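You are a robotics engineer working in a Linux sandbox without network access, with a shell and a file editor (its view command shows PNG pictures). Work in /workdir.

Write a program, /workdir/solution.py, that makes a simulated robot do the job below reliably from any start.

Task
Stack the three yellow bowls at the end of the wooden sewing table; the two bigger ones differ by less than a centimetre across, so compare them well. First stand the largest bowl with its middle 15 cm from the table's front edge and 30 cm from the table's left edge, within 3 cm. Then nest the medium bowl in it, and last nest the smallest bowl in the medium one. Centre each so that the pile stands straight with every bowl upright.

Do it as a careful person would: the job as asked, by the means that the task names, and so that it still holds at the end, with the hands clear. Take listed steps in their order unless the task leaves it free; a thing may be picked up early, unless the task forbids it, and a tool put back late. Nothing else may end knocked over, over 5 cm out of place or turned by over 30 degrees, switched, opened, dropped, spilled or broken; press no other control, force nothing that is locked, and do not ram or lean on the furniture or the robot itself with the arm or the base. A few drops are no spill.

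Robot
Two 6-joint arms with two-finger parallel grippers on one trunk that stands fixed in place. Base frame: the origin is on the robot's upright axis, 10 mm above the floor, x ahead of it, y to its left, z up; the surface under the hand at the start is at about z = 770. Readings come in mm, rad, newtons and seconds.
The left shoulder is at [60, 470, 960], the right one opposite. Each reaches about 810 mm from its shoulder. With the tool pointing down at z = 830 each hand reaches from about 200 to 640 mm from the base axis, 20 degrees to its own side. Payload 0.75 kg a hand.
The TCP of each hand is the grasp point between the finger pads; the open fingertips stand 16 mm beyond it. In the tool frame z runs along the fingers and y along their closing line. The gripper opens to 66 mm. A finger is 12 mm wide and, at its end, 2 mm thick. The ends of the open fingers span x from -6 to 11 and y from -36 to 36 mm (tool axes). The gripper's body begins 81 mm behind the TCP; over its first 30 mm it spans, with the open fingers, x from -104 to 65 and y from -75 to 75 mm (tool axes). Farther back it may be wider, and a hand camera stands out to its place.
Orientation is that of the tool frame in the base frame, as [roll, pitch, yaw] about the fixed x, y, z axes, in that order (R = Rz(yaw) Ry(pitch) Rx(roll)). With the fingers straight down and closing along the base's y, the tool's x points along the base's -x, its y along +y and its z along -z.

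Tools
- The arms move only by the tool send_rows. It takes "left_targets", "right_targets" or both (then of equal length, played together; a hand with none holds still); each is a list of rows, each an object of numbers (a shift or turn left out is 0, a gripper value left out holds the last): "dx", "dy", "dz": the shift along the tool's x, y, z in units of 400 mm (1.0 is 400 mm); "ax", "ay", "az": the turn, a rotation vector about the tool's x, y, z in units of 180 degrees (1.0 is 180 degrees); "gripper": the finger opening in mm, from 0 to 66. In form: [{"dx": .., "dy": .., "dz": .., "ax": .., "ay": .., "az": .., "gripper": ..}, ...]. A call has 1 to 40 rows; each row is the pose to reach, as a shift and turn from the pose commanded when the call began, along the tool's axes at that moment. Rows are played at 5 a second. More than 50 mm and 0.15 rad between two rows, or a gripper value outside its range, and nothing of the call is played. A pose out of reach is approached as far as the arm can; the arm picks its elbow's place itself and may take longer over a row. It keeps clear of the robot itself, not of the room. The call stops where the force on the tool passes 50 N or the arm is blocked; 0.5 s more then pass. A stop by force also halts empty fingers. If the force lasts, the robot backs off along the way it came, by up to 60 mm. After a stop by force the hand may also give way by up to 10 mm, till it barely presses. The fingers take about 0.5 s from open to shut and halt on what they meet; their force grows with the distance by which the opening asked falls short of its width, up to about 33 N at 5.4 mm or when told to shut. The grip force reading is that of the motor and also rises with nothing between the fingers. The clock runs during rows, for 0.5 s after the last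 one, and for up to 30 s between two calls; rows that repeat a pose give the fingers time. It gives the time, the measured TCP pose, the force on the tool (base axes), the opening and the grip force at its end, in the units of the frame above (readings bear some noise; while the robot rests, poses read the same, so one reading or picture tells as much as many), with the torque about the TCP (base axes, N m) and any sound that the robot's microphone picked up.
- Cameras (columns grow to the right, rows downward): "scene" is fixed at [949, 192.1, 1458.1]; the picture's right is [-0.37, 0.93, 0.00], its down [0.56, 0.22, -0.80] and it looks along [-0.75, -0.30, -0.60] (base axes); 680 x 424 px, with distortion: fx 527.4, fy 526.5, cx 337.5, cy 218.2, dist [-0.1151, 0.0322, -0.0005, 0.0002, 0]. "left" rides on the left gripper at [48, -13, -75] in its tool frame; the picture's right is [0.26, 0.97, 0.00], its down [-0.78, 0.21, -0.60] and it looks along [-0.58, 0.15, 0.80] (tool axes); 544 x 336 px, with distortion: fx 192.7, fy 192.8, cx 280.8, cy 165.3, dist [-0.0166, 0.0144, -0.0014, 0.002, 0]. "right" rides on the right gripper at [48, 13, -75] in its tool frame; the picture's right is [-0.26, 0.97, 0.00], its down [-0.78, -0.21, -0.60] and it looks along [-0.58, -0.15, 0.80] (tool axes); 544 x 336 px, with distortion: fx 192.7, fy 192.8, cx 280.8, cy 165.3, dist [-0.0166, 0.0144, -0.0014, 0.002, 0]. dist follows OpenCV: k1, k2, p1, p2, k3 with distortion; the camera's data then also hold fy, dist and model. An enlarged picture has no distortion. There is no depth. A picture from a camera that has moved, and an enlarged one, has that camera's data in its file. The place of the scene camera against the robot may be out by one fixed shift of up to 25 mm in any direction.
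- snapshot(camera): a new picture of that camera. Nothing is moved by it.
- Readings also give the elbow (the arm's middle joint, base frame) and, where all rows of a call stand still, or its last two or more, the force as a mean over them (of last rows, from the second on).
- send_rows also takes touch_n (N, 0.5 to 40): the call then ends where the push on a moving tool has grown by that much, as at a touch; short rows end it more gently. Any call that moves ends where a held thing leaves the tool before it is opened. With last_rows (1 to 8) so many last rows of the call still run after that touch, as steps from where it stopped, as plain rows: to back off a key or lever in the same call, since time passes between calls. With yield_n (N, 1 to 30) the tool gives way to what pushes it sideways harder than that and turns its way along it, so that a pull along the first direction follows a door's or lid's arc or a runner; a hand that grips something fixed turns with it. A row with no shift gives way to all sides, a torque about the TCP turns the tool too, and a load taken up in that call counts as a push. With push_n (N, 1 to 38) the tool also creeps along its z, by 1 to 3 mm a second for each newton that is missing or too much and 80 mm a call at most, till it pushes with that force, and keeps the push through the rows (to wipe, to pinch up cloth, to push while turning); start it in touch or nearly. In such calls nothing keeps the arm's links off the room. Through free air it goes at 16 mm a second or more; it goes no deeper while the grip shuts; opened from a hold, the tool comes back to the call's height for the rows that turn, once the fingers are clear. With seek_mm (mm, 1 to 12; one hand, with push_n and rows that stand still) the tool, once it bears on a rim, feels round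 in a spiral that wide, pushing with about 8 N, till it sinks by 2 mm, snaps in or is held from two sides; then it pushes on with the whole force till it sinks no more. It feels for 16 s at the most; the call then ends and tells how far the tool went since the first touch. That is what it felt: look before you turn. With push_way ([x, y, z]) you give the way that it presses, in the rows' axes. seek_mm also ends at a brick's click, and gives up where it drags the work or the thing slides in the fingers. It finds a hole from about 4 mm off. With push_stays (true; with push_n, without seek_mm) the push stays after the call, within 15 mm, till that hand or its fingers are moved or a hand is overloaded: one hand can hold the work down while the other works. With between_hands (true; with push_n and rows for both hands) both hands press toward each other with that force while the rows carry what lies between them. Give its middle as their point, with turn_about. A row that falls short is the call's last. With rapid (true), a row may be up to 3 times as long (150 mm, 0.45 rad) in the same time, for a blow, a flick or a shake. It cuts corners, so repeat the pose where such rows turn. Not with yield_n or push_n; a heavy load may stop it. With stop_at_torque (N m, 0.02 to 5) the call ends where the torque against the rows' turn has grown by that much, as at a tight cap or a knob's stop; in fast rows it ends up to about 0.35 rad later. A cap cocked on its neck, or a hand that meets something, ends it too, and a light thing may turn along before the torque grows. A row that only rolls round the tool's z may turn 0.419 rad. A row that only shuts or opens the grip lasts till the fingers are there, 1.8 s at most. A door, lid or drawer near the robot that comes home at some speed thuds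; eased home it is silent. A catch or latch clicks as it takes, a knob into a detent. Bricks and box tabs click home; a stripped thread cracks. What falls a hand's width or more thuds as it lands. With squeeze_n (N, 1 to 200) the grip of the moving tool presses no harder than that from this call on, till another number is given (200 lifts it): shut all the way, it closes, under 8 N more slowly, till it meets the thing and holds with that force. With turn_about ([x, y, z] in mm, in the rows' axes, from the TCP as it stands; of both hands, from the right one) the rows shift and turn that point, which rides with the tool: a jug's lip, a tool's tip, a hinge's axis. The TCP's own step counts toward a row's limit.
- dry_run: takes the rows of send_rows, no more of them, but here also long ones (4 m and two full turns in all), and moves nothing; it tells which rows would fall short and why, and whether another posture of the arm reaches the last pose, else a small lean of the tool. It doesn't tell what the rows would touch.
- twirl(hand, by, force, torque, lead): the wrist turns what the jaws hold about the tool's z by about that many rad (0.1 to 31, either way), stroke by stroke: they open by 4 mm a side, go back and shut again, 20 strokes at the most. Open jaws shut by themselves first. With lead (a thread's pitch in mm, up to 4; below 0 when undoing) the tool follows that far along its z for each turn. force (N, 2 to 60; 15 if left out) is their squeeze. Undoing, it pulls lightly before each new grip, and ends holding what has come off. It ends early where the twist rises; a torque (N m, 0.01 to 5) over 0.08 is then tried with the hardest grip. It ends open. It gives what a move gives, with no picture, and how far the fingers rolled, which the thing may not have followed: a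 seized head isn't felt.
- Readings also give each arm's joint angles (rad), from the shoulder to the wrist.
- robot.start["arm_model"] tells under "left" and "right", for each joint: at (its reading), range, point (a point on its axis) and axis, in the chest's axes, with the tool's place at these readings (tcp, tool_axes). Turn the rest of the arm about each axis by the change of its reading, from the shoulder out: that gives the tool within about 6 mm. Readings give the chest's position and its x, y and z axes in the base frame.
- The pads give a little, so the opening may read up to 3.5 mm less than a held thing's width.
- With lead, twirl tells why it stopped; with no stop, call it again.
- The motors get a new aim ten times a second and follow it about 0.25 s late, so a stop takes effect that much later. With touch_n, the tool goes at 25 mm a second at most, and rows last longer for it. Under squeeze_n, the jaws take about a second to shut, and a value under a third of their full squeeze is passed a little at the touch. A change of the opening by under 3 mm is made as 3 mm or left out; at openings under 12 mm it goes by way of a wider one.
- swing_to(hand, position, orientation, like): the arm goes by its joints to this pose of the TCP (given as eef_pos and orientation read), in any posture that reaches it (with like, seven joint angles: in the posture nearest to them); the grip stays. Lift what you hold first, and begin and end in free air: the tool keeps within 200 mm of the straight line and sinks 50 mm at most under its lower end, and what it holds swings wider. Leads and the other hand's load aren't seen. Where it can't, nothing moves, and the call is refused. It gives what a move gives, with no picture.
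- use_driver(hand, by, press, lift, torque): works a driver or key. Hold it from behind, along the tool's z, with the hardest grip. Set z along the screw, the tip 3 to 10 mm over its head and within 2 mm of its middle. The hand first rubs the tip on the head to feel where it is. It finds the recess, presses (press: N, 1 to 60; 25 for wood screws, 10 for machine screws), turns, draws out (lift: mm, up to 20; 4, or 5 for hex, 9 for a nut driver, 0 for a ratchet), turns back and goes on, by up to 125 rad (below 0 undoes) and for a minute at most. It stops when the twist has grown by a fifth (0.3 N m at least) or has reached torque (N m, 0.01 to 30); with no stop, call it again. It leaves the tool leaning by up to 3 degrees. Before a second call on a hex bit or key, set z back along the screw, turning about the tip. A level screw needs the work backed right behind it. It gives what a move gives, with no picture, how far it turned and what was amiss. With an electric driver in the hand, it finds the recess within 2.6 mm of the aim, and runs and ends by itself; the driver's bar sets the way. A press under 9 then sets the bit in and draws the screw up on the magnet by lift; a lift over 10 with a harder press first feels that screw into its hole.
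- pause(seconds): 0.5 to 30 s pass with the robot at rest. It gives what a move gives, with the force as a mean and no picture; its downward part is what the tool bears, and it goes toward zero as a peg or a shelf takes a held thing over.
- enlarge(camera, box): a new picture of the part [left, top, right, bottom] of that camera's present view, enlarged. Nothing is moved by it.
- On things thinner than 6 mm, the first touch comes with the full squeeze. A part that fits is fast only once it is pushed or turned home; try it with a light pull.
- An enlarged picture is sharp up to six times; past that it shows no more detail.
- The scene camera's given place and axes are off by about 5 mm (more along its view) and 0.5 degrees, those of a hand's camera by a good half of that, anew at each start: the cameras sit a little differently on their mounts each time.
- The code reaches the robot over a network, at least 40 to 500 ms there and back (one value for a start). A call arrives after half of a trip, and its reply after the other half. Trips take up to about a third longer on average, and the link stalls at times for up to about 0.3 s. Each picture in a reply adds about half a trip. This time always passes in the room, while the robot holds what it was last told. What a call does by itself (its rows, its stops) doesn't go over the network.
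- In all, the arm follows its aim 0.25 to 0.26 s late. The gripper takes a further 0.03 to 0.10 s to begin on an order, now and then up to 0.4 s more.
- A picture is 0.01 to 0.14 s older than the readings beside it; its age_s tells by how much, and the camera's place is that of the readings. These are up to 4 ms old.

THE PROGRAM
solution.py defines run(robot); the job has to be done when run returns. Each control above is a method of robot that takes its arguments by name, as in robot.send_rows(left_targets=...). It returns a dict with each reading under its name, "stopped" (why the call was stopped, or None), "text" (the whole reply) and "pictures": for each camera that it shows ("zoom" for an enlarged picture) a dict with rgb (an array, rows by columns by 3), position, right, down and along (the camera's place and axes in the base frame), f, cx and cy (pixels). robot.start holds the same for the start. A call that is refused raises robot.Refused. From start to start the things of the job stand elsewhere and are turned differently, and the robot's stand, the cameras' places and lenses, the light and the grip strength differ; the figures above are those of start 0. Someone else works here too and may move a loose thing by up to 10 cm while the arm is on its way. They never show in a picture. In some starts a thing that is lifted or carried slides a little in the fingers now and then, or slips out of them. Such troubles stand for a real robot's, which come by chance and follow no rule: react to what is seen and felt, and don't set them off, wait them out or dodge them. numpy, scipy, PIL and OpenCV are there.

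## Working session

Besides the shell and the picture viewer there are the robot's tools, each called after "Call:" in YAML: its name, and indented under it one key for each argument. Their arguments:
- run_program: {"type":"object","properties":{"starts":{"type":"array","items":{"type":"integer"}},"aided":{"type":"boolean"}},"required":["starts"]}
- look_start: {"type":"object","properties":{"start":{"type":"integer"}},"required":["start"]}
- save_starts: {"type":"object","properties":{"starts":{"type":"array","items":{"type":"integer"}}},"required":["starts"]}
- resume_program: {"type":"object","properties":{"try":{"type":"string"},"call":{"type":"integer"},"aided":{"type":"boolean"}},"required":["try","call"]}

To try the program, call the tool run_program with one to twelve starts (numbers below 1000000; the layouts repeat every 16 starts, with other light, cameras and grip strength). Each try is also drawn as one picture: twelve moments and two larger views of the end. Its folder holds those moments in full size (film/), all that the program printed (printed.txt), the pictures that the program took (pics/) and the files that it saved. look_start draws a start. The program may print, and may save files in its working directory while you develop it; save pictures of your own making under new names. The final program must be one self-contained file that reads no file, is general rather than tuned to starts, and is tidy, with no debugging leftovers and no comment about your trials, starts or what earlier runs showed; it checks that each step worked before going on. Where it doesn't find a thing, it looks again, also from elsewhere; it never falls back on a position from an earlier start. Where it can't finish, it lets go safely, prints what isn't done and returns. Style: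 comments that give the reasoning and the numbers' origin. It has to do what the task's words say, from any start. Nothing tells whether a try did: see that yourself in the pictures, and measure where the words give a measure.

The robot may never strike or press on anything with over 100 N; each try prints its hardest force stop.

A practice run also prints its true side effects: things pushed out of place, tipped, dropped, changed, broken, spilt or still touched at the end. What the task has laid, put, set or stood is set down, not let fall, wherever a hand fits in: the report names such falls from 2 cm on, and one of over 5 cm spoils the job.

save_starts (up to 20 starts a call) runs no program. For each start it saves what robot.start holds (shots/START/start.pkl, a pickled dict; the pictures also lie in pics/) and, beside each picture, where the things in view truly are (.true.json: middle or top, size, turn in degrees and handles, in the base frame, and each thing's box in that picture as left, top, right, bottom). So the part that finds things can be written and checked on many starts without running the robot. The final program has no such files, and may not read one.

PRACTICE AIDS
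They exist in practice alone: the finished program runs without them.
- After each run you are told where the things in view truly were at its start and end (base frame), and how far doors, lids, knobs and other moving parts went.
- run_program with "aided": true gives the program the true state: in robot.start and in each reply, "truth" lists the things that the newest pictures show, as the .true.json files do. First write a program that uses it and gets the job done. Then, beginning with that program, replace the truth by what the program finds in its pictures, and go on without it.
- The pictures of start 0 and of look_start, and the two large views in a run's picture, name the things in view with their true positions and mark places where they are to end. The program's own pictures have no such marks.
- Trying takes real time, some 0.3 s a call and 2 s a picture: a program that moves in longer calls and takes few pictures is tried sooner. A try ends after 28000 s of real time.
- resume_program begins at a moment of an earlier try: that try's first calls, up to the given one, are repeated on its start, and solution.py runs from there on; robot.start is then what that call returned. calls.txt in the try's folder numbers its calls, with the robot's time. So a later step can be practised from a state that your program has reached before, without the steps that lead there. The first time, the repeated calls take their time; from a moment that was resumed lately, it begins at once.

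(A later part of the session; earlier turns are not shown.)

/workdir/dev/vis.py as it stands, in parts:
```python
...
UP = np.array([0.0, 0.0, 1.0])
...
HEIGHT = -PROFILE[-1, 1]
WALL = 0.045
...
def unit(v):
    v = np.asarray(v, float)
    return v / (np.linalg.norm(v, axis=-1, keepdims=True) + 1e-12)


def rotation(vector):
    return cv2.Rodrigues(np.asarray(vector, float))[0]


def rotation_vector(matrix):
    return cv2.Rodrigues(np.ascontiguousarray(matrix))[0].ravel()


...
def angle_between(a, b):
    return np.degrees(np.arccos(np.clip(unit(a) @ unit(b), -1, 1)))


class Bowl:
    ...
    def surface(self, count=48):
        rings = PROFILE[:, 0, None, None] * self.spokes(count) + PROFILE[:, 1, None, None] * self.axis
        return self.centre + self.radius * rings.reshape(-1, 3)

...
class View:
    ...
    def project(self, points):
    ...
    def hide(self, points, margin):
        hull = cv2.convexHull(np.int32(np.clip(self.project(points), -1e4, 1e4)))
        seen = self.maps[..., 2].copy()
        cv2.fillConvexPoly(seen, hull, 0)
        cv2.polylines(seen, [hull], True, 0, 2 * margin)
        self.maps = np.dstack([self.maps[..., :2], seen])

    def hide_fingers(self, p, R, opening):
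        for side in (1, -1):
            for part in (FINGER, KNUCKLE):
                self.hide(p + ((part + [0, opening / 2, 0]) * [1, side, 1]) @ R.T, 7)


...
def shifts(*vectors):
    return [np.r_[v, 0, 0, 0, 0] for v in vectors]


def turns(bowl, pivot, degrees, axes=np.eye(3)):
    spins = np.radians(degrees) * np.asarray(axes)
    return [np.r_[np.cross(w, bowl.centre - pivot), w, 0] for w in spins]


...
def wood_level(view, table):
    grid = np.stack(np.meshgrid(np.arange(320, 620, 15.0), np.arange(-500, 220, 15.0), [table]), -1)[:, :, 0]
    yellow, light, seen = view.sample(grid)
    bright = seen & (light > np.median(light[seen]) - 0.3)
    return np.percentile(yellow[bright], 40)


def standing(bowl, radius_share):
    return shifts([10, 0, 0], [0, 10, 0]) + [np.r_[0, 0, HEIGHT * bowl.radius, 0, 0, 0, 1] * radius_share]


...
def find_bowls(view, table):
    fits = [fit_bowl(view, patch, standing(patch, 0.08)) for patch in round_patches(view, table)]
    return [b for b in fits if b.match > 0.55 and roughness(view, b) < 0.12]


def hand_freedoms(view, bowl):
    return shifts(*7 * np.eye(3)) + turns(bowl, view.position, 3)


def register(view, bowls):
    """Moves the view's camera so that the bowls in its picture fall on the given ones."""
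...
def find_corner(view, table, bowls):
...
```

View /workdir/dev/a.png

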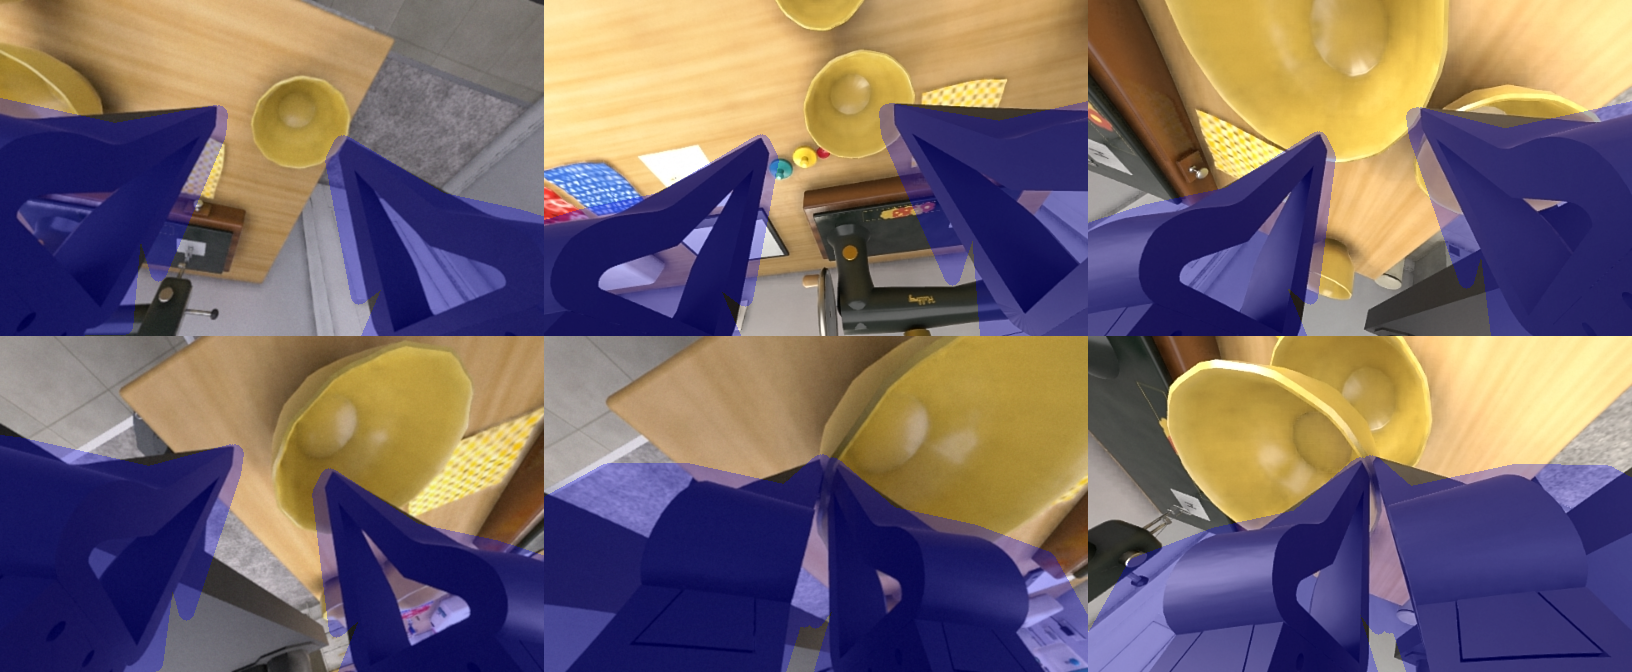

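```bash
cd /workdir/dev && df -h /workdir | tail -1 && sed -i 's/^FINGER = .*/FINGER = np.array([(6, 0, 16), (6, 2, 16), (-6, 0, 16), (22, 15, -35), (-19, 0, -50), (22, 0, -50)], float)/' vis.py && cat > job.py <<'EOF'


FROM_FRONT, FROM_LEFT = 150.0, 300.0
LEAN = np.radians(14)
TIP = 16.0
GRIP_DEPTH = (26.0, 20.0, 20.0)
WIDE, AJAR = 66.0, 13.0
APPROACH = 44.0
NAMES = ("large", "medium", "small")
DECK_FRONT, DECK_TOP = 180.0, 890.0
FLOOR = 7.0


class Setback(Exception):
    pass


def flat(v):
    return np.asarray(v, float) * [1, 1, 0]


def apart(a, b):
    return np.linalg.norm(flat(a - b), axis=-1)


def turn_onto(a, b):
    return rotation(unit(np.cross(a, b)) * np.radians(angle_between(a, b)))


def distance_to_segment(points, a, b):
    share = np.clip((points - a) @ (b - a) / ((b - a) @ (b - a) + 1e-9), 0, 1)
    return np.linalg.norm(points - a - np.multiply.outer(share, b - a), axis=-1)


class Arm:
    SLACK = np.radians([0.95, 0.4])

    def __init__(self, robot, name):
        self.robot, self.name = robot, name
        self.side = 1 if name == "left" else -1
        model = robot.start["arm_model"][name]
        chain = np.array([model["point"][k] for k in (1, 3, 5)] + [model["tcp"]]) + robot.start["chest position"]
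        self.shoulder = chain[0]
        self.upper, self.fore, self.hand = np.linalg.norm(np.diff(chain, axis=0), axis=1)
        self.skew = np.eye(3)
        self.slack = np.zeros(2)
        self.read(robot.start)

    def read(self, reply):
        roll, pitch, yaw = reply[self.name + "_orientation"]
        self.read_axes = rotation([0, 0, yaw]) @ rotation([0, pitch, 0]) @ rotation([roll, 0, 0])
        self.position = np.array(reply[self.name + "_eef_pos"], float)
        self.opening = reply[self.name + "_grip_width"]

    @property
    def axes(self):
        return self.read_axes @ self.skew

    def chain(self, position, axes):
        wrist = position - self.hand * axes[:, 2]
        line = wrist - self.shoulder
        span = min(np.linalg.norm(line), self.upper + self.fore - 0.1)
        rise = np.arccos((self.upper ** 2 + span ** 2 - self.fore ** 2) / (2 * self.upper * span))
        elbow = self.shoulder + self.upper * rotation(rise * unit(np.cross(line, UP))) @ unit(line)
        return np.array([self.shoulder, elbow, wrist, position])

    def pitches(self, position, axes):
        shoulder, elbow, wrist, _ = self.chain(position, axes)
        ahead = unit(flat(wrist - shoulder))
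        upper, fore = (np.arctan2(link[2], link @ ahead) for link in (elbow - shoulder, wrist - elbow))
        return np.array([upper, fore - upper])

    def aim(self, position, axes):
        shoulder, elbow, wrist, _ = self.chain(position, axes)
        hinge = unit(np.cross(wrist - shoulder, UP))
        for pivot, angle in zip((shoulder, elbow), self.slack * self.SLACK):
            turn = rotation(angle * hinge)
            position, axes = pivot + turn @ (position - pivot), turn @ axes
        return position, axes

    def move(self, position, axes=None, opening=None, step=30.0, dwell=1):
        shift = position - self.position
        turn = np.zeros(3) if axes is None else rotation_vector(self.axes.T @ axes)
        count = min(int(max(np.linalg.norm(shift), 250 * np.linalg.norm(turn)) / step) + 1, 40 - dwell)
        origin, frame = self.aim(self.position, self.read_axes)
        before = self.pitches(self.position, self.read_axes)
        rows = []
        for share in np.arange(1, count + 1) / count:
            pose = self.position + share * shift, self.read_axes @ rotation(share * turn)
            after = self.pitches(*pose)
            self.slack = np.clip(self.slack + np.clip((after - before) / np.radians(0.1), -2, 2), -1, 1)
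            before = after
            rows.append(self.row(origin, frame, *self.aim(*pose)))
        if opening is not None:
            rows = [dict(row, gripper=opening) for row in rows]
        reply = self.robot.send_rows(**{self.name + "_targets": rows + rows[-1:] * dwell})
        self.read(reply)
        if reply["stopped"] or np.linalg.norm(position - self.position) > 30:
            raise Setback(f"the {self.name} arm fell short ({reply['stopped']})")

    @staticmethod
    def row(origin, frame, position, axes):
        values = np.r_[frame.T @ (position - origin) / 400, rotation_vector(frame.T @ axes) / np.pi]
        return dict(zip(("dx", "dy", "dz", "ax", "ay", "az"), values.tolist()))

    def settle(self, position, axes, step=10.0, within=1.5):
        for _ in range(3):
            if np.linalg.norm(position - self.position) < within and np.linalg.norm(rotation_vector(self.axes.T @ axes)) < 0.02:
                return
            self.move(position, axes, step=step)

    def grip(self, opening):
        self.move(self.position, opening=opening, dwell=4)

    def reaches(self, position, axes):
        row = self.row(self.position, self.axes, position, axes)
        return "fall short" not in self.robot.dry_run(**{self.name + "_targets": [row]})["text"]

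    def facing(self, outward, lean=LEAN, up=UP):
        z = -np.cos(lean) * up - np.sin(lean) * outward
        y = self.side * (np.sin(lean) * up - np.cos(lean) * outward)
        return np.column_stack([np.cross(y, z), y, z])

    def pinch_pose(self, bowl, outward, depth):
        outward = unit(outward - (outward @ bowl.axis) * bowl.axis)
        axes = self.facing(outward, LEAN, bowl.axis)
        return bowl.centre + bowl.radius * (1 - WALL / 2) * outward + (depth - TIP) * axes[:, 2], axes

    def look(self):
        view = View(self.robot.snapshot(camera=self.name)["pictures"][self.name])
        view.hide_fingers(self.position, self.read_axes, self.opening)
        turn = self.axes @ self.read_axes.T
        view.position, view.axes = self.position + turn @ (view.position - self.position), view.axes @ turn.T
        view.wood = getattr(self, "wood", None)
        return view

    def sight(self, guess):
        view = self.look()
        bowl = fit_bowl(view, guess, hand_freedoms(view, guess))
        if bowl.match < 0.6:
            raise Setback("the bowl is not where it was seen last")
        return bowl

    def level_by(self, bowl):
        turn = turn_onto(bowl.axis, UP)
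        self.skew = self.read_axes.T @ turn @ self.axes
        return Bowl(self.position + turn @ (bowl.centre - self.position), bowl.radius)

    def hold(self, bowl):
        self.load = Bowl(self.axes.T @ (bowl.centre - self.position), bowl.radius, self.axes.T @ bowl.axis)

    def held(self):
        return Bowl(self.position + self.axes @ self.load.centre, self.load.radius, self.axes @ self.load.axis)

    def check_hold(self):
        if self.opening < 1.2:
            self.load = None
            raise Setback("the bowl is not in the fingers")

    def inspect_load(self):
        self.check_hold()
        view, guess = self.look(), self.held()
        x, y, z = self.axes.T
        freedoms = shifts(3 * x, 2 * y, 4 * z) + turns(guess, self.position, 4, [x, 2 * y, z])
        bowl = fit_bowl(view, guess, freedoms)
        if bowl.match > 0.5:
            self.hold(bowl)
        view.hide(self.held().surface(), 6)
        return view

    def carrying_pose(self, centre):
        axes = self.facing(unit(flat(self.shoulder - centre)))
        axes = turn_onto(axes @ self.load.axis, UP) @ axes
        return centre - axes @ self.load.centre, axes


class Job:
    def __init__(self, robot):
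        self.robot = robot
        self.arms = [Arm(robot, "left"), Arm(robot, "right")]
        self.table = 780.0
        self.scene_shift = np.zeros(3)
        self.eye = np.array(robot.start["pictures"]["scene"]["position"], float)
        self.watched = [np.array([x, y, self.table + 50]) for x in (320, 480) for y in (-220, 0, 200)]

    def park(self, arm, choice=0):
        axes = arm.facing(np.array([-1.0, 0, 0]), 0)
        places = [np.array([x, arm.side * y, self.table + 260]) for x, y in ((320, 440), (150, 230), (250, 640))]

        def clearance(place):
            chain = arm.chain(place, axes)
            links = np.vstack([np.linspace(a, b, 8) for a, b in zip(chain, chain[1:])])
            return min(170, min(distance_to_segment(links, self.eye, spot).min() for spot in self.watched))

        place = sorted(places, key=clearance, reverse=True)[choice]
        if arm.position[2] < self.table + 160:
            arm.move(flat(arm.position) + (self.table + 180) * UP, step=15)
        if np.linalg.norm(place - arm.position) > 30:
            arm.move(place, axes, WIDE)

    def scene_view(self, picture):
        view = View(picture)
        view.position += self.scene_shift
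        return view

    def close_up(self, scene, bowl):
        pixels = scene.project(bowl.surface())
        middle, half = (pixels.max(0) + pixels.min(0)) / 2, 0.85 * np.ptp(pixels, axis=0).max() * scene.size / scene.size[1]
        middle = np.clip(middle, half, scene.size - half)
        box = np.r_[middle - half, middle + half].astype(int).tolist()
        view = self.scene_view(self.robot.enlarge(camera="scene", box=box)["pictures"]["zoom"])
        view.wood = scene.wood
        return view

    def overlook(self, choice=0):
        for arm in self.arms:
            self.park(arm, choice)
        scene = self.scene_view(self.robot.snapshot(camera="scene")["pictures"]["scene"])
        scene.wood = wood_level(scene, self.table)
        return scene, find_bowls(scene, self.table)

    def survey(self):
        scene, bowls = self.overlook()
        if len(bowls) != 3:
            raise Setback("three bowls are not in sight")
        bowls = [fit_bowl(self.close_up(scene, bowl), bowl, standing(bowl, 0.04)) for bowl in bowls]
        by_side = sorted(bowls, key=lambda bowl: -bowl.centre[1])
        cameras = [(scene.position, scene.position, 12.0)]
        for arm, middle in zip(self.arms, (by_side[0].centre + [-150, -70, 0], (by_side[1].centre + by_side[2].centre) / 2 + [-60, 0, 0])):
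            arm.move(flat(middle) + (self.table + 340) * UP, arm.facing(np.array([0, -arm.side, 0.0]), np.radians(-12) * (arm.side > 0)), WIDE)
            view = arm.look()
            view.wood = arm.wood = wood_level(view, self.table)
            read = view.position
            count = register(view, bowls)
            if count:
                cameras.append((view.position, read, 9.0 / np.sqrt(count)))
            if arm.side > 0:
                corner, edges, lengths = find_corner(view, self.table, bowls)
            self.park(arm)
        seen, read, spread = (np.array(column) for column in zip(*cameras))
        weights = spread ** -2
        seen_mean, read_mean = np.average(seen, 0, weights), np.average(read, 0, weights)
        scale = weights @ ((seen - seen_mean) * (read - read_mean)).sum(1) / (weights @ ((seen - seen_mean) ** 2).sum(1))

        def corrected(point):
            return read_mean + scale * (point - seen_mean)

        self.scene_shift += corrected(scene.position) - scene.position
        self.goal = corrected(corner) + FROM_FRONT * edges[0] - FROM_LEFT * edges[1]
        self.table = self.goal[2]
        self.radii = sorted((scale * bowl.radius for bowl in bowls), reverse=True)
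        self.watched = [corrected(bowl.centre) - 30 * UP for bowl in bowls] + [self.goal + 50 * UP]

    def choose_side(self, arm, bowl, others, depth):
        toward = unit(flat(arm.shoulder - bowl.centre))

        def cost(outward):
            position, axes = arm.pinch_pose(bowl, outward, depth)
            finger = position + np.outer([25, 70], outward)
            room = [apart(finger, other.centre).min() - other.radius - 15 for other in others]
            body = position + np.array([(-104, 0, -81), (-35, 75, -81), (35, 75, -81), (-35, -75, -81), (35, -75, -81)]) @ axes.T
            room.append(np.maximum(body[:, 0] - DECK_FRONT, body[:, 2] - DECK_TOP).min())
            return angle_between(outward, toward) + 10 * max(0, 25 - min(room))

        sides = [np.array([np.cos(a), np.sin(a), 0]) for a in np.radians(np.arange(90, 271, 10))]
        for outward in sorted(sides, key=cost):
            if arm.reaches(*arm.pinch_pose(bowl, outward, depth)):
                return outward
        raise Setback("the bowl is out of reach")

    def pick(self, arm, bowl, others, depth):
        outward = self.choose_side(arm, bowl, others, depth)
        first = bowl
        position, axes = arm.pinch_pose(bowl, outward, depth)
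        arm.move(position - 120 * axes[:, 2], axes, APPROACH)
        for back in (40, 0):
            bowl = arm.level_by(arm.sight(bowl))
            position, axes = arm.pinch_pose(bowl, outward, depth)
            arm.move(position - back * axes[:, 2], axes, step=15 if back else 10)
        bowl = arm.sight(bowl)
        arm.settle(*arm.pinch_pose(bowl, outward, depth), within=2.5)
        arm.grip(0)
        arm.hold(bowl)
        arm.check_hold()
        arm.move(arm.position + 25 * UP, step=10)
        arm.inspect_load()
        return bowl.centre - first.centre

    def lower(self, arm, centre):
        arm.settle(*arm.carrying_pose(centre))
        arm.check_hold()

    def release(self, arm, inward):
        axes = arm.axes
        arm.move(arm.position + inward * arm.side * axes[:, 1], opening=AJAR, dwell=4)
        arm.load = None
        arm.move(arm.position + 50 * unit(UP - axes[:, 2]), step=8)

    def stand(self, arm, others):
        bowl = arm.held()
        rim = HEIGHT * bowl.radius
        height = 25
        for other in others:
            if distance_to_segment(flat(other.centre), flat(bowl.centre), flat(self.goal)) < bowl.radius + other.radius + 10:
                height = max(height, HEIGHT * other.radius + 15)
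        if height > 25:
            arm.move(arm.position + (height - 25) * UP, step=15)
        arm.move(*arm.carrying_pose(self.goal + (rim + height) * UP), step=20)
        arm.inspect_load()
        self.lower(arm, self.goal + (rim + 12) * UP)
        arm.inspect_load()
        arm.move(*arm.carrying_pose(self.goal + (rim + self.offset[2] - 2) * UP), step=5)
        arm.inspect_load()
        self.release(arm, 0)

    def nest(self, arm, pile, rank):
        bowl = arm.held()
        rim = HEIGHT * bowl.radius
        above = pile.centre + (rim + 15 + 5 * (rank - 1)) * UP
        arm.move(arm.position + (above - bowl.centre) * UP, step=15)
        arm.move(*arm.carrying_pose(above), step=20)
        seat = rim - HEIGHT * pile.radius + rank * FLOOR
        for height in (70, 35, (10, 5)[rank - 1], None):
            view = arm.inspect_load()
            fit = fit_bowl(view, pile, shifts(*5 * np.eye(3)))
            if fit.match > 0.6:
                pile = fit
            if height:
                self.lower(arm, pile.centre + (seat + height) * UP)
        self.release(arm, 4)

    def stack(self):
        rank = 0
        for _ in range(8):
            scene, bowls = self.overlook()
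            views = [self.close_up(scene, bowl) for bowl in bowls]
            if rank == 3:
                return
            bowls = [fit_bowl(view, bowl, standing(bowl, 0.04)) for view, bowl in zip(views, bowls)]
            bowl = min(bowls, key=lambda b: abs(b.radius - self.radii[rank]))
            pile = min(bowls, key=lambda b: apart(b.centre, self.goal))
            others = [b for b in bowls if b is not bowl]
            arm = min(self.arms, key=lambda a: apart(a.shoulder, bowl.centre))
            try:
                self.offset = self.pick(arm, Bowl(bowl.centre, self.radii[rank]), others, GRIP_DEPTH[rank])
                if rank:
                    self.nest(arm, Bowl(pile.centre + self.offset, self.radii[0]), rank)
                else:
                    self.stand(arm, others)
                arm.look()
                arm.move(arm.position + 70 * UP, opening=WIDE)
                arm.look()
                rank += 1
            except Setback as setback:
                print("setback:", setback)


def run(robot):
    job = Job(robot)
    job.survey()
    job.stack()
EOF
cat > wrap.py <<'EOF'


# ---------------- development wrapper ----------------
import pickle, sys, traceback
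np.set_printoptions(precision=1, suppress=True, linewidth=200)
LOG = []; FITS = []; STATE = {'T': {}, 'n': 0, 'r': None, 'cam': None}
class Spy:
    def __init__(s, robot):
        s._r = robot; s.start = robot.start; s.Refused = robot.Refused; s._rec('start', {}, robot.start)
    def _rec(s, name, kw, r):
        d = dict(r); d['pictures'] = {c: {k: v for k, v in p.items() if k != 'rgb'} for c, p in (r.get('pictures') or {}).items()}
        LOG.append((name, kw, d)); STATE['n'] = len(LOG) - 1
        if 'left_eef_pos' in r: STATE['r'] = r
        if d['pictures']:
            STATE['cam'] = list(d['pictures'])[0]
            if r.get('truth'):
                for t in r['truth']:
                    if t['name'].endswith('bowl'):
                        o = STATE['T'].get(t['name'])
                        if o is None or o['centre'] != t['centre'] or o['tilt'] != t['tilt']:
                            print(f"      TRUE {t['name'][0]} {np.array(t['centre']).astype(int)} tilt {t['tilt']} foot {t['centre'][2]-t['size'][2]/2:.0f} R {(t['size'][0]+t['size'][1])/4}")
                        STATE['T'][t['name']] = t
        if name == 'send_rows':
            h = 'left' if 'left_targets' in kw else 'right'
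            f = sys._getframe(2); tgt = f.f_locals.get('position')
            who = '<'.join(x.name for x in traceback.extract_stack()[-4:-6:-1])
            print(f"{STATE['n']:3d} t{r['t']:.0f} {h[0]} {who} n{len(kw[h+'_targets'])} at {np.array(r[h+'_eef_pos']).round().astype(int)} err {np.array(r[h+'_eef_pos'])-tgt if tgt is not None else ''} w{r[h+'_grip_width']} F{np.array(r[h+'_contact_force']).round().astype(int)}", r['stopped'] or '', 'REACH' if 'out of reach' in r['text'] else '', [l for l in r['text'].split('\n') if 'sound' in l.lower() or 'thud' in l] or '')
    def __getattr__(s, name):
        f = getattr(s._r, name)
        def call(**kw):
            r = f(**kw); s._rec(name, kw, r); return r
        return call
_fit = fit_bowl
def fit_bowl(view, guess, freedoms, *a, **kw):
    b = _fit(view, guess, freedoms, *a, **kw)
    f = sys._getframe(1)
    while f.f_code.co_name.startswith('<'): f = f.f_back
    who = f.f_code.co_name
    FITS.append(dict(n=STATE['n'], who=who, view=view, guess=guess, fit=b, pos=view.position.copy(), axes=view.axes.copy(), freedoms=freedoms, T=dict(STATE['T'])))
    s = ''
    if STATE['T']:
        mid = b.centre - b.axis * (HEIGHT * b.radius / 2 - 0.75)
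        t = min(STATE['T'].values(), key=lambda t: np.linalg.norm(mid - t['centre']) + 15 * abs((t['size'][0] + t['size'][1]) / 4 - b.radius))
        s = f"{t['name'][0]} err {mid - t['centre']}"
    if who != 'find_bowls':
        print(f"   {STATE['n']:3d} fit {who} {b.centre} R{b.radius:.1f} tilt {np.degrees(b.axis[:2])} d {b.centre-guess.centre} m{b.match:.2f} s{b.seen:.2f}", s)
    return b
_run = run
def run(robot):
    try: _run(Spy(robot))
    except Exception: print(traceback.format_exc())
    if not hasattr(robot, 'replay'): pickle.dump(LOG, open('log.pkl', 'wb'))
_survey = Job.survey
def _s(self, *a, **k):
    r = _survey(self, *a, **k); print('SURVEY goal', self.goal, 'radii', np.array(self.radii), 'shift', self.scene_shift); return r
Job.survey = _s
EOF
cat > mk.sh <<'EOF'
cd /workdir/dev && cat vis.py job.py wrap.py > ../solution.py && python3 -m py_compile ../solution.py && rm -rf ../__pycache__
EOF
sh mk.sh
```

```text
/dev/vda        252G  1.8G   80G   3% /
```

Call:
run_program:
  starts: [0]
  aided: true

```text
start 0: the program ran to its end; ended at 118 s after 104 calls; force stops 0; side effects: none; picture: runs/009_start0/film.png
truly, at the start (base frame, mm): large bowl middle [476.0, -225.0, 816.0], turned 89.0 degrees; medium bowl middle [402.0, 156.0, 814.0], turned -141.0 degrees; small bowl middle [315.0, -245.0, 804.0], turned 105.0 degrees; marking chalk middle [567.0, -238.0, 774.0], turned 48.0 degrees; pattern weight middle [583.0, -338.0, 789.0], turned 89.0 degrees; coat button middle [584.0, -298.0, 772.0], turned 112.0 degrees; pattern weight middle [602.0, -399.0, 789.0], turned 89.0 degrees; pattern weight middle [581.0, -458.0, 789.0], turned 89.0 degrees; hem piece middle [587.0, -36.0, 771.0], its own corners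 [[669.0, -111.0, 771.0], [675.0, 26.0, 771.0], [509.0, 37.0, 771.0], [502.0, -100.0, 772.0]], 100% lying open; thread spool middle [807.0, -193.0, 1057.0], turned -179.0 degrees; hand crank machine crank middle [803.0, -347.0, 977.0], turned to 0.0 degrees (shut 0.0, open 360.0); presser feet drawer middle [421.0, 26.0, 625.0], slid to 55.1 (shut 0.0, open 328.0)
truly, at the end (base frame, mm): large bowl middle [386.0, -5.0, 816.0], turned 88.0 degrees; medium bowl middle [385.0, -5.0, 823.0], turned -143.0 degrees; small bowl middle [384.0, -5.0, 819.0], turned 72.0 degrees; pattern weight middle [581.0, -458.0, 789.0], turned 89.0 degrees; pattern weight middle [583.0, -338.0, 789.0], turned 89.0 degrees; pattern weight middle [602.0, -399.0, 789.0], turned 89.0 degrees; coat button middle [584.0, -298.0, 772.0], turned 112.0 degrees; marking chalk middle [567.0, -238.0, 774.0], turned 48.0 degrees; tracing sheet middle [597.0, -618.0, 770.0], its own corners [[685.0, -691.0, 770.0], [688.0, -551.0, 770.0], [508.0, -546.0, 770.0], [505.0, -686.0, 771.0]], 100% lying open
truly, parts that move: hand crank machine crank turns from 0 (shut) to 360 (open) degrees: 0 at the start, 0 to 0 on the way, 0 at the end; presser feet drawer slides from 0 (shut) to 328 (open) mm: 55.1 at the start, 55.1 to 55.1 on the way, 55.1 at the end; hand crank machine bobbin drawer slides from 0 (shut) to 55 (open) mm: 0 at the start, 0 to 0 on the way, 0 at the end; hand crank machine needle bar slides from 0 (shut) to 24 (open) mm: 0 at the start, 0 to 0 on the way, 0 at the end
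3.6 F[-1  0  9]   
 85 t97 r pick<stack n4 at [ 310 -305  859] err [-0.1 -0.9 -1.7] w3.6 F[  2   0 -16]   
      TRUE s [ 321 -250  826] tilt 3 foot 792 R 57.5
    86 fit inspect_load [ 325.3 -254.1  861.4] R57.3 tilt [ 2.2 -0.6] d [ 7.7 -3.8 -1.2] m0.90 s0.59 s err [ 3.  -3.8  2.4]
 87 t99 r nest<stack n7 at [ 308 -305  948] err [-1.6 -0.1  0.5] w3.6 F[  2   2 -14]   
 88 t102 r nest<stack n14 at [361 -53 944] err [ 3.5 -2.2 -2.8] w3.6 F[-11 -17  -7]   
      TRUE s [393  -7 905] tilt 3 foot 871 R 57.5
    89 fit inspect_load [397.2 -16.  943.7] R57.3 tilt [1.6 1.8] d [ 0.4 -1.6 -2.4] m0.94 s0.61 s err [  3.3 -10.1   5.7]
    89 fit nest [398.8 -10.7 863.1] R75.4 tilt [0. 0.] d [5.5 1.5 1. ] m1.00 s0.31 l err [ 4.8 -4.7  3.3]
 90 t104 r settle<lower n4 at [361 -49 924] err [-0.9 -0.8 -0.1] w3.6 F[1 1 3]   
      TRUE s [395  -2 887] tilt 1 foot 853 R 57.5
    91 fit inspect_load [398.1 -12.2 925.2] R57.3 tilt [0.7 0.3] d [-0.1 -0.5  0.2] m0.98 s0.61 s err [  2.7 -10.3   5.2]
    91 fit nest [398.4 -10.3 864. ] R75.4 tilt [0. 0.] d [-0.4  0.4  0.9] m0.94 s0.25 l err [ 4.4 -4.3  4.2]
 92 t106 r settle<lower n5 at [362 -46 889] err [ 0.   1.  -0.4] w3.6 F[1 2 3]   
      TRUE s [396   1 853] tilt 1 foot 819 R 57.5
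    93 fit inspect_load [399.  -10.4 891. ] R57.3 tilt [0.9 0.3] d [ 0.3 -0.9  0.1] m0.98 s0.60 s err [  2.4 -11.6   5. ]
    93 fit nest [399.   -9.4 865.7] R75.4 tilt [0. 0.] d [0.6 0.9 1.7] m0.88 s0.24 l err [ 5.  -3.4  5.9]
 94 t107 r settle<lower n4 at [364 -45 861] err [1.5 0.3 0.6] w3.6 F[2 0 5]   
 95 t108 r settle<lower n2 at [364 -45 861] err [1.3 0.1 0.4] w3.6 F[ -6 -10   1]   
      TRUE l [394  -5 816] tilt 0 foot 770 R 75.5
      TRUE m [394  -5 823] tilt 1 foot 780 R 71.5
      TRUE s [398   2 826] tilt 2 foot 792 R 57.5
    96 fit inspect_load [400.3  -9.3 863.3] R57.3 tilt [-1.8  1.7] d [-0.1  0.1 -0.6] m0.98 s0.60 s err [  3.4 -12.3   4.3]
    96 fit nest [394.8  -3.8 864. ] R75.4 tilt [0. 0.] d [-4.1  5.6 -1.7] m0.83 s0.42 l err [0.8 1.2 4.3]
 97 t110 r release<nest n5 at [365 -41 864] err [-0.6  0.5  1.7] w14.0 F[-10 -19   0]   
 98 t112 r release<nest n8 at [359 -44 910] err [-0.1  1.1 -3.2] w13.4 F[ 2  0 -9]   
      TRUE l [386  -5 816] tilt 0 foot 770 R 75.5
      TRUE m [385  -5 823] tilt 1 foot 780 R 71.5
      TRUE s [384  -5 819] tilt 1 foot 785 R 57.5
100 t114 r stack<run n4 at [359 -44 980] err [-0.4  0.2  0.4] w66.0 F[ 1  1 -8]   
102 t118 r park<overlook n15 at [ 321 -439 1032] err [1.  0.7 3.1] w66.0 F[15  3  2]
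```

```bash
cd /workdir && head -122 runs/009_start0/printed.txt | cut -c1-150 | tr -s ' '
```

```text
 TRUE l [ 476 -225 816] tilt 0 foot 770 R 75.5
 TRUE m [402 156 814] tilt 0 foot 770 R 71.5
 TRUE s [ 315 -245 804] tilt 0 foot 770 R 57.5
 1 t4 l park<overlook n15 at [ 318 443 1040] err [-2.2 2.6 -0.1] w66.0 F[10 -3 4] 
 2 t7 r park<overlook n15 at [ 320 -439 1039] err [ 0. 1. -1.] w66.0 F[13 2 4] 
 4 fit survey [392.3 163.7 866.2] R73.1 tilt [0. 0.] d [0.3 0.2 0.6] m0.97 s1.00 m err [-9.7 7.7 9.9]
 5 fit survey [ 470. -221. 870.1] R76.3 tilt [0. 0.] d [0.9 1.6 1.5] m0.94 s1.00 l err [-6. 4. 9.8]
 6 fit survey [ 308.3 -239.9 848.4] R58.0 tilt [0. 0.] d [2.3 1.6 1. ] m0.86 s1.00 s err [-6.7 5.1 10.9]
 7 t12 l survey<_s n15 at [ 244 90 1114] err [ 1.7 -4. -6. ] w66.0 F[ -8 15 -12] 
 8 fit register [410.9 156.9 850.6] R73.1 tilt [-0.6 1.8] d [ 18.6 -6.8 -15.6] m0.84 s0.72 m err [ 9.3 -0.4 -5.8]
 8 fit register [ 471.1 -221.2 872.6] R76.3 tilt [0.4 0.5] d [ 1.1 -0.2 2.5] m1.00 s0.10 l err [-5.2 3.4 12.3]
 8 fit register [ 319.2 -259.6 821. ] R58.0 tilt [-0.5 -0.5] d [ 10.9 -19.6 -27.4] m0.92 s1.00 s err [ 4.5 -14.3 -16.4]
 9 t16 l park<survey n15 at [ 316 439 1038] err [-4.3 -1.4 -2.3] w66.0 F[11 -2 7] 
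 10 t19 r survey<_s n15 at [ 331 -231 1118] err [ 2.2 -0.7 -1.6] w66.0 F[-10 -11 -10] 
 11 fit register [418. 146.7 841.2] R73.1 tilt [0.4 2.5] d [ 25.7 -17. -25.1] m1.00 s0.61 m err [ 15.7 -11.2 -15.2]
 11 fit register [ 478.1 -242. 848.2] R76.3 tilt [0.7 3.1] d [ 8.1 -21. -21.9] m0.85 s1.00 l err [ 1.6 -19.3 -12. ]
 11 fit register [ 311.2 -253.9 832.1] R58.0 tilt [0.1 1.3] d [ 2.9 -14. -16.3] m1.00 s0.97 s err [-3.9 -9.7 -5.4]
 12 t23 r park<survey n15 at [ 316 -439 1041] err [-4.3 0.6 1.1] w66.0 F[12 3 5] 
SURVEY goal [397.7 -33.5 768.8] radii [75.4 72.2 57.3] shift [ 3.5 -12.3 -19.4]
 16 fit stack [402.6 151.6 853.9] R72.1 tilt [0. 0.] d [0.4 0.1 0.6] m0.97 s1.00 m err [ 0.6 -4.4 -1.9]
 16 fit stack [ 479.4 -228.2 857.7] R75.4 tilt [0. 0.] d [1.1 1.4 1.2] m0.93 s1.00 l err [ 3.4 -3.2 -2. ]
 16 fit stack [ 319.5 -247. 836.3] R57.2 tilt [0. 0.] d [2.2 1.9 0.9] m0.87 s1.00 s err [ 4.5 -2. -0.7]
 18 t26 r pick<stack n9 at [ 417 -309 963] err [ 1.9 -3.7 -1.4] w44.0 F[-11 -5 0] 
 19 fit sight [ 475.4 -234. 856.7] R75.4 tilt [1.9 1.4] d [-4. -5.8 -1.1] m0.93 s0.86 l err [ -2.1 -10. -3. ]
 20 t28 r pick<stack n7 at [ 427 -292 889] err [ 0.2 1.2 -0.3] w44.0 F[1 0 6] 
 21 fit sight [ 477.8 -231.7 862. ] R75.4 tilt [-0.4 0.3] d [-1.1 -0.2 1.5] m0.95 s0.77 l err [ 2.1 -7. 2.3]
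 22 t30 r pick<stack n5 at [ 432 -286 853] err [0. 0.2 0.9] w44.0 F[3 0 7] 
 23 fit sight [ 476.7 -230.4 858.2] R75.4 tilt [1.9 0.6] d [-0.9 1.2 -3.8] m0.88 s0.76 l err [-0.8 -5.8 -1.5]
 24 t31 r settle<pick n2 at [ 432 -284 851] err [1.1 1.6 0.8] w44.0 F[-12 -6 1] 
 25 t33 r grip<pick n5 at [ 432 -283 852] err [-0.2 0.5 0.1] w3.6 F[-12 -6 1] 
 26 t35 r pick<stack n4 at [ 428 -284 869] err [-3. -0.9 -7.5] w3.6 F[ 2 0 -14] 
 TRUE l [ 470 -226 832] tilt 1 foot 786 R 75.5
 27 fit inspect_load [ 472. -230.5 873.2] R75.4 tilt [2.8 1.3] d [-1.3 0.3 -1.2] m0.84 s0.44 l err [-0.2 -5.5 -2.5]
 28 t38 r stand<stack n12 at [360 -91 877] err [ 3.7 -2.8 1.4] w3.6 F[-11 -14 -4] 
 TRUE l [399 -29 844] tilt 2 foot 798 R 75.5
 29 fit inspect_load [400.6 -36.2 884.6] R75.4 tilt [-1. -0.3] d [-1. 0.2 0.4] m0.72 s0.48 l err [ 2.3 -7. -3.2]
 30 t39 r settle<lower n3 at [358 -89 863] err [ 1. -0.6 0.4] w3.6 F[-4 -6 2] 
 TRUE l [397 -27 829] tilt 1 foot 784 R 75.5
 31 fit inspect_load [397.7 -33.9 869.4] R75.4 tilt [-1.3 1. ] d [-1. 0.3 -0.7] m0.74 s0.47 l err [ 1.7 -7.6 -3.3]
 32 t41 r stand<stack n4 at [356 -87 851] err [-2.6 1.7 0.8] w3.6 F[0 2 6] 
 TRUE l [393 -25 817] tilt 1 foot 772 R 75.5
 33 fit inspect_load [394.9 -31.9 856.5] R75.4 tilt [-0.5 0.4] d [-0.1 -0.2 -0.3] m0.84 s0.46 l err [ 2.3 -7.3 -4.3]
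 34 t44 r release<stand n5 at [355 -88 851] err [-0.3 -0.5 -0.1] w13.6 F[-6 -7 -2] 
 35 t46 r release<stand n8 at [353 -91 900] err [1.4 1.2 0.2] w13.6 F[ 1 1 -8] 
 TRUE l [393 -24 816] tilt 0 foot 770 R 75.5
 37 t47 r stack<run n4 at [353 -91 970] err [-0.3 0.4 0.1] w65.6 F[ 0 2 -8] 
 39 t51 r park<overlook n13 at [ 318 -438 1031] err [-1.5 1.5 2.2] w65.6 F[12 3 1] 
 43 fit stack [402.7 151.6 854. ] R72.2 tilt [0. 0.] d [0.6 0.1 0.7] m0.98 s1.00 m err [ 0.7 -4.4 -1.9]
 43 fit stack [ 319.7 -247.1 836.4] R57.3 tilt [0. 0.] d [2.1 1.8 0.8] m0.99 s1.00 s err [ 4.7 -2.1 -0.7]
 43 fit stack [394.7 -27.8 858.4] R75.9 tilt [0. 0.] d [1.1 0.6 0.6] m0.93 s1.00 l err [ 1.7 -3.8 -1.7]
 45 t54 l pick<stack n9 at [329 220 965] err [ 2.3 5.2 -1.8] w44.0 F[-9 9 -2] 
 46 fit sight [406.5 157.3 853.6] R72.2 tilt [-0.2 -0.8] d [ 3.8 5.6 -0.3] m0.94 s0.86 m err [ 4.6 1.8 -2.2]
 47 t56 l pick<stack n7 at [345 206 890] err [-0. -0.7 0.4] w44.0 F[ 2 -2 6] 
 48 fit sight [403.6 155.8 857. ] R72.2 tilt [ 0. -0.1] d [-2.5 -0. 2.8] m0.88 s0.83 m err [ 1.6 -0.1 1.1]
 49 t58 l pick<stack n5 at [350 200 853] err [-0.3 -0.3 -0.2] w44.0 F[ 2 -1 8] 
 50 fit sight [401.7 155.6 856.9] R72.2 tilt [-0.1 -1. ] d [-1.9 -0. -0.2] m0.74 s0.78 m err [-0.2 0.3 1.1]
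 51 t60 l grip<pick n5 at [350 200 852] err [-0.4 -0.1 -1.2] w3.6 F[ 1 -2 5] 
 52 t62 l pick<stack n4 at [349 200 875] err [-0.8 -0.2 -2.2] w3.6 F[ 0 0 -14] 
 TRUE m [408 164 838] tilt 3 foot 794 R 71.5
 53 fit inspect_load [403.9 158.1 882.5] R72.2 tilt [3.1 8.2] d [3. 2.8 3.2] m0.68 s0.43 m err [ -6.4 -11.9 3.2]
 54 t64 l nest<stack n7 at [348 200 952] err [-0.9 0.6 -1.7] w3.6 F[ 0 0 -14] 
 55 t66 l nest<stack n10 at [356 32 956] err [ 3.2 0.1 -0.3] w3.6 F[-11 21 -8] 
 TRUE m [406 -13 912] tilt 6 foot 868 R 71.5
 56 fit inspect_load [399.1 -23. 959. ] R72.2 tilt [1.9 0.6] d [ 1.7 0.5 -1.8] m0.72 s0.46 m err [ -8.3 -10.5 5.2]
 56 fit nest [394.6 -24.9 861.3] R75.4 tilt [0. 0.] d [ 0.8 -1. 0. ] m0.91 s0.32 l err [ 1.6 -0.9 1.6]
 57 t68 l settle<lower n4 at [351 31 932] err [-0.9 -0. 1.4] w3.6 F[ 2 -3 4] 
 58 t69 l settle<lower n2 at [352 31 928] err [-0.4 0.4 -2.7] w3.6 F[ 8 -14 0] 
 59 t70 l settle<lower n2 at [352 30 929] err [-0.3 -0.9 -1.7] w3.6 F[ -2 3 -12] 
 TRUE m [403 -15 887] tilt 8 foot 844 R 71.5
 60 fit inspect_load [394.4 -26.4 934.1] R72.2 tilt [1.8 2.8] d [ 0.1 -0.7 1.1] m0.66 s0.47 m err [ -9.9 -13.5 5.4]
 60 fit nest [393.5 -25.9 861.8] R75.4 tilt [0. 0.] d [-1. -1. 0.5] m0.95 s0.31 l err [ 0.5 -1.9 2.1]
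 61 t72 l settle<lower n5 at [350 30 900] err [-1.1 -0.5 3.7] w3.6 F[ 2 -4 5] 
 62 t73 l settle<lower n2 at [351 30 896] err [-0. -0.4 -0.4] w3.6 F[-6 10 0] 
 TRUE l [396 -20 818] tilt 3 foot 772 R 75.5
 TRUE m [404 -12 853] tilt 12 foot 810 R 71.5
 63 fit inspect_load [393.5 -27. 901.2] R72.2 tilt [3.4 3.7] d [ 0.4 -0.4 1.5] m0.57 s0.51 m err [-13. -17.7 6.5]
 63 fit nest [395.8 -21.5 861.5] R75.4 tilt [0. 0.] d [ 2.3 4.4 -0.3] m0.95 s0.28 l err [-0.2 -1.5 -0.2]
 64 t74 l settle<lower n4 at [352 31 880] err [-0.9 -4. 8.8] w3.6 F[-1 -4 10] 
 65 t75 l settle<lower n2 at [352 32 878] err [-1.3 -3.8 7.2] w3.6 F[-2 -8 15] 
 66 t76 l settle<lower n2 at [353 33 875] err [ 0.2 -2.7 4.2] w4.0 F[-3 -5 16] 
 TRUE l [402 -14 816] tilt 0 foot 770 R 75.5
 TRUE m [409 -11 839] tilt 14 foot 796 R 71.5
 67 fit inspect_load [396.8 -22.7 881.8] R72.2 tilt [-1.5 1.8] d [0.9 1.5 2. ] m0.62 s0.44 m err [-11.1 -13.1 1. ]
 67 fit nest [399.5 -17.6 862.4] R75.4 tilt [0. 0.] d [3.6 3.9 0.9] m1.00 s0.21 l err [-2.5 -3.6 2.7]
 68 t78 l release<nest n5 at [358 33 872] err [ 3.2 3.8 -3.3] w13.2 F[-11 15 9] 
 69 t80 l release<nest n8 at [352 37 906] err [ 2.6 5.2 -16.2] w13.2 F[ 0 2 -8] 
 TRUE l [394 -6 816] tilt 0 foot 770 R 75.5
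 TRUE m [394 -6 823] tilt 0 foot 780 R 71.5
 71 t82 l stack<run n4 at [352 36 976] err [ 0. -0.8 0.4] w66.0 F[ 0 1 -9] 
 73 t86 l park<overlook n15 at [ 318 441 1031] err [-2.3 0.9 1.8] w66.0 F[13 -3 3] 
 76 fit stack [395.2 -9.8 858.7] R76.2 tilt [0. 0.] d [ 0.4 0.6 -0. ] m0.97 s1.00 l err [ 1.2 -3.8 -1.5]
 76 fit stack [ 319.7 -247.1 836.4] R57.3 tilt [0. 0.] d [2.1 1.8 0.8] m1.00 s1.00 s err [ 4.7 -2.1 -0.6]
 78 t90 r pick<stack n13 at [ 304 -335 946] err [-1.4 -5. -3.3] w43.6 F[ 1 -2 7] 
 79 fit sight [ 315.7 -248.7 838.9] R57.3 tilt [1. 0.4] d [-4. -1.6 2.4] m0.82 s0.90 s err [ 0.1 -4. 1.8]
 80 t92 r pick<stack n6 at [ 306 -311 876] err [-0.4 0.8 1. ] w43.6 F[1 0 8] 
 81 fit sight [ 318. -249.5 841.1] R57.3 tilt [ 0.9 -0.2] d [ 0.3 -1.5 1.5] m0.94 s0.83 s err [ 2.5 -4.4 4.1]
 82 t93 r pick<stack n5 at [ 310 -304 836] err [ 1.1 -0.7 -1.6] w43.6 F[2 1 8] 
 83 fit sight [ 317.9 -249.5 839.8] R57.3 tilt [0.1 0.1] d [-0.7 0.1 -1.3] m0.96 s0.82 s err [ 2.8 -4.5 2.7]
 84 t95 r grip<pick n5 at [ 310 -304 836] err [-0.1 0.5 0. ] w3.6 F[-1 0 9] 
 85 t97 r pick<stack n4 at [ 310 -305 859] err [-0.1 -0.9 -1.7] w3.6 F[ 2 0 -16] 
 TRUE s [ 321 -250 826] tilt 3 foot 792 R 57.5
 86 fit inspect_load [ 325.3 -254.1 861.4] R57.3 tilt [ 2.2 -0.6] d [ 7.7 -3.8 -1.2] m0.90 s0.59 s err [ 3. -3.8 2.4]
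 87 t99 r nest<stack n7 at [ 308 -305 948] err [-1.6 -0.1 0.5] w3.6 F[ 2 2 -14] 
 88 t102 r nest<stack n14 at [361 -53 944] err [ 3.5 -2.2 -2.8] w3.6 F[-11 -17 -7] 
 TRUE s [393 -7 905] tilt 3 foot 871 R 57.5
 89 fit inspect_load [397.2 -16. 943.7] R57.3 tilt [1.6 1.8] d [ 0.4 -1.6 -2.4] m0.94 s0.61 s err [ 3.3 -10.1 5.7]
 89 fit nest [398.8 -10.7 863.1] R75.4 tilt [0. 0.] d [5.5 1.5 1. ] m1.00 s0.31 l err [ 4.8 -4.7 3.3]
 90 t104 r settle<lower n4 at [361 -49 924] err [-0.9 -0.8 -0.1] w3.6 F[1 1 3] 
 TRUE s [395 -2 887] tilt 1 foot 853 R 57.5
 91 fit inspect_load [398.1 -12.2 925.2] R57.3 tilt [0.7 0.3] d [-0.1 -0.5 0.2] m0.98 s0.61 s err [ 2.7 -10.3 5.2]
 91 fit nest [398.4 -10.3 864. ] R75.4 tilt [0. 0.] d [-0.4 0.4 0.9] m0.94 s0.25 l err [ 4.4 -4.3 4.2]
 92 t106 r settle<lower n5 at [362 -46 889] err [ 0. 1. -0.4] w3.6 F[1 2 3] 
 TRUE s [396 1 853] tilt 1 foot 819 R 57.5
 93 fit inspect_load [399. -10.4 891. ] R57.3 tilt [0.9 0.3] d [ 0.3 -0.9 0.1] m0.98 s0.60 s err [ 2.4 -11.6 5. ]
 93 fit nest [399. -9.4 865.7] R75.4 tilt [0. 0.] d [0.6 0.9 1.7] m0.88 s0.24 l err [ 5. -3.4 5.9]
 94 t107 r settle<lower n4 at [364 -45 861] err [1.5 0.3 0.6] w3.6 F[2 0 5] 
 95 t108 r settle<lower n2 at [364 -45 861] err [1.3 0.1 0.4] w3.6 F[ -6 -10 1] 
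 TRUE l [394 -5 816] tilt 0 foot 770 R 75.5
 TRUE m [394 -5 823] tilt 1 foot 780 R 71.5
 TRUE s [398 2 826] tilt 2 foot 792 R 57.5
 96 fit inspect_load [400.3 -9.3 863.3] R57.3 tilt [-1.8 1.7] d [-0.1 0.1 -0.6] m0.98 s0.60 s err [ 3.4 -12.3 4.3]
 96 fit nest [394.8 -3.8 864. ] R75.4 tilt [0. 0.] d [-4.1 5.6 -1.7] m0.83 s0.42 l err [0.8 1.2 4.3]
```

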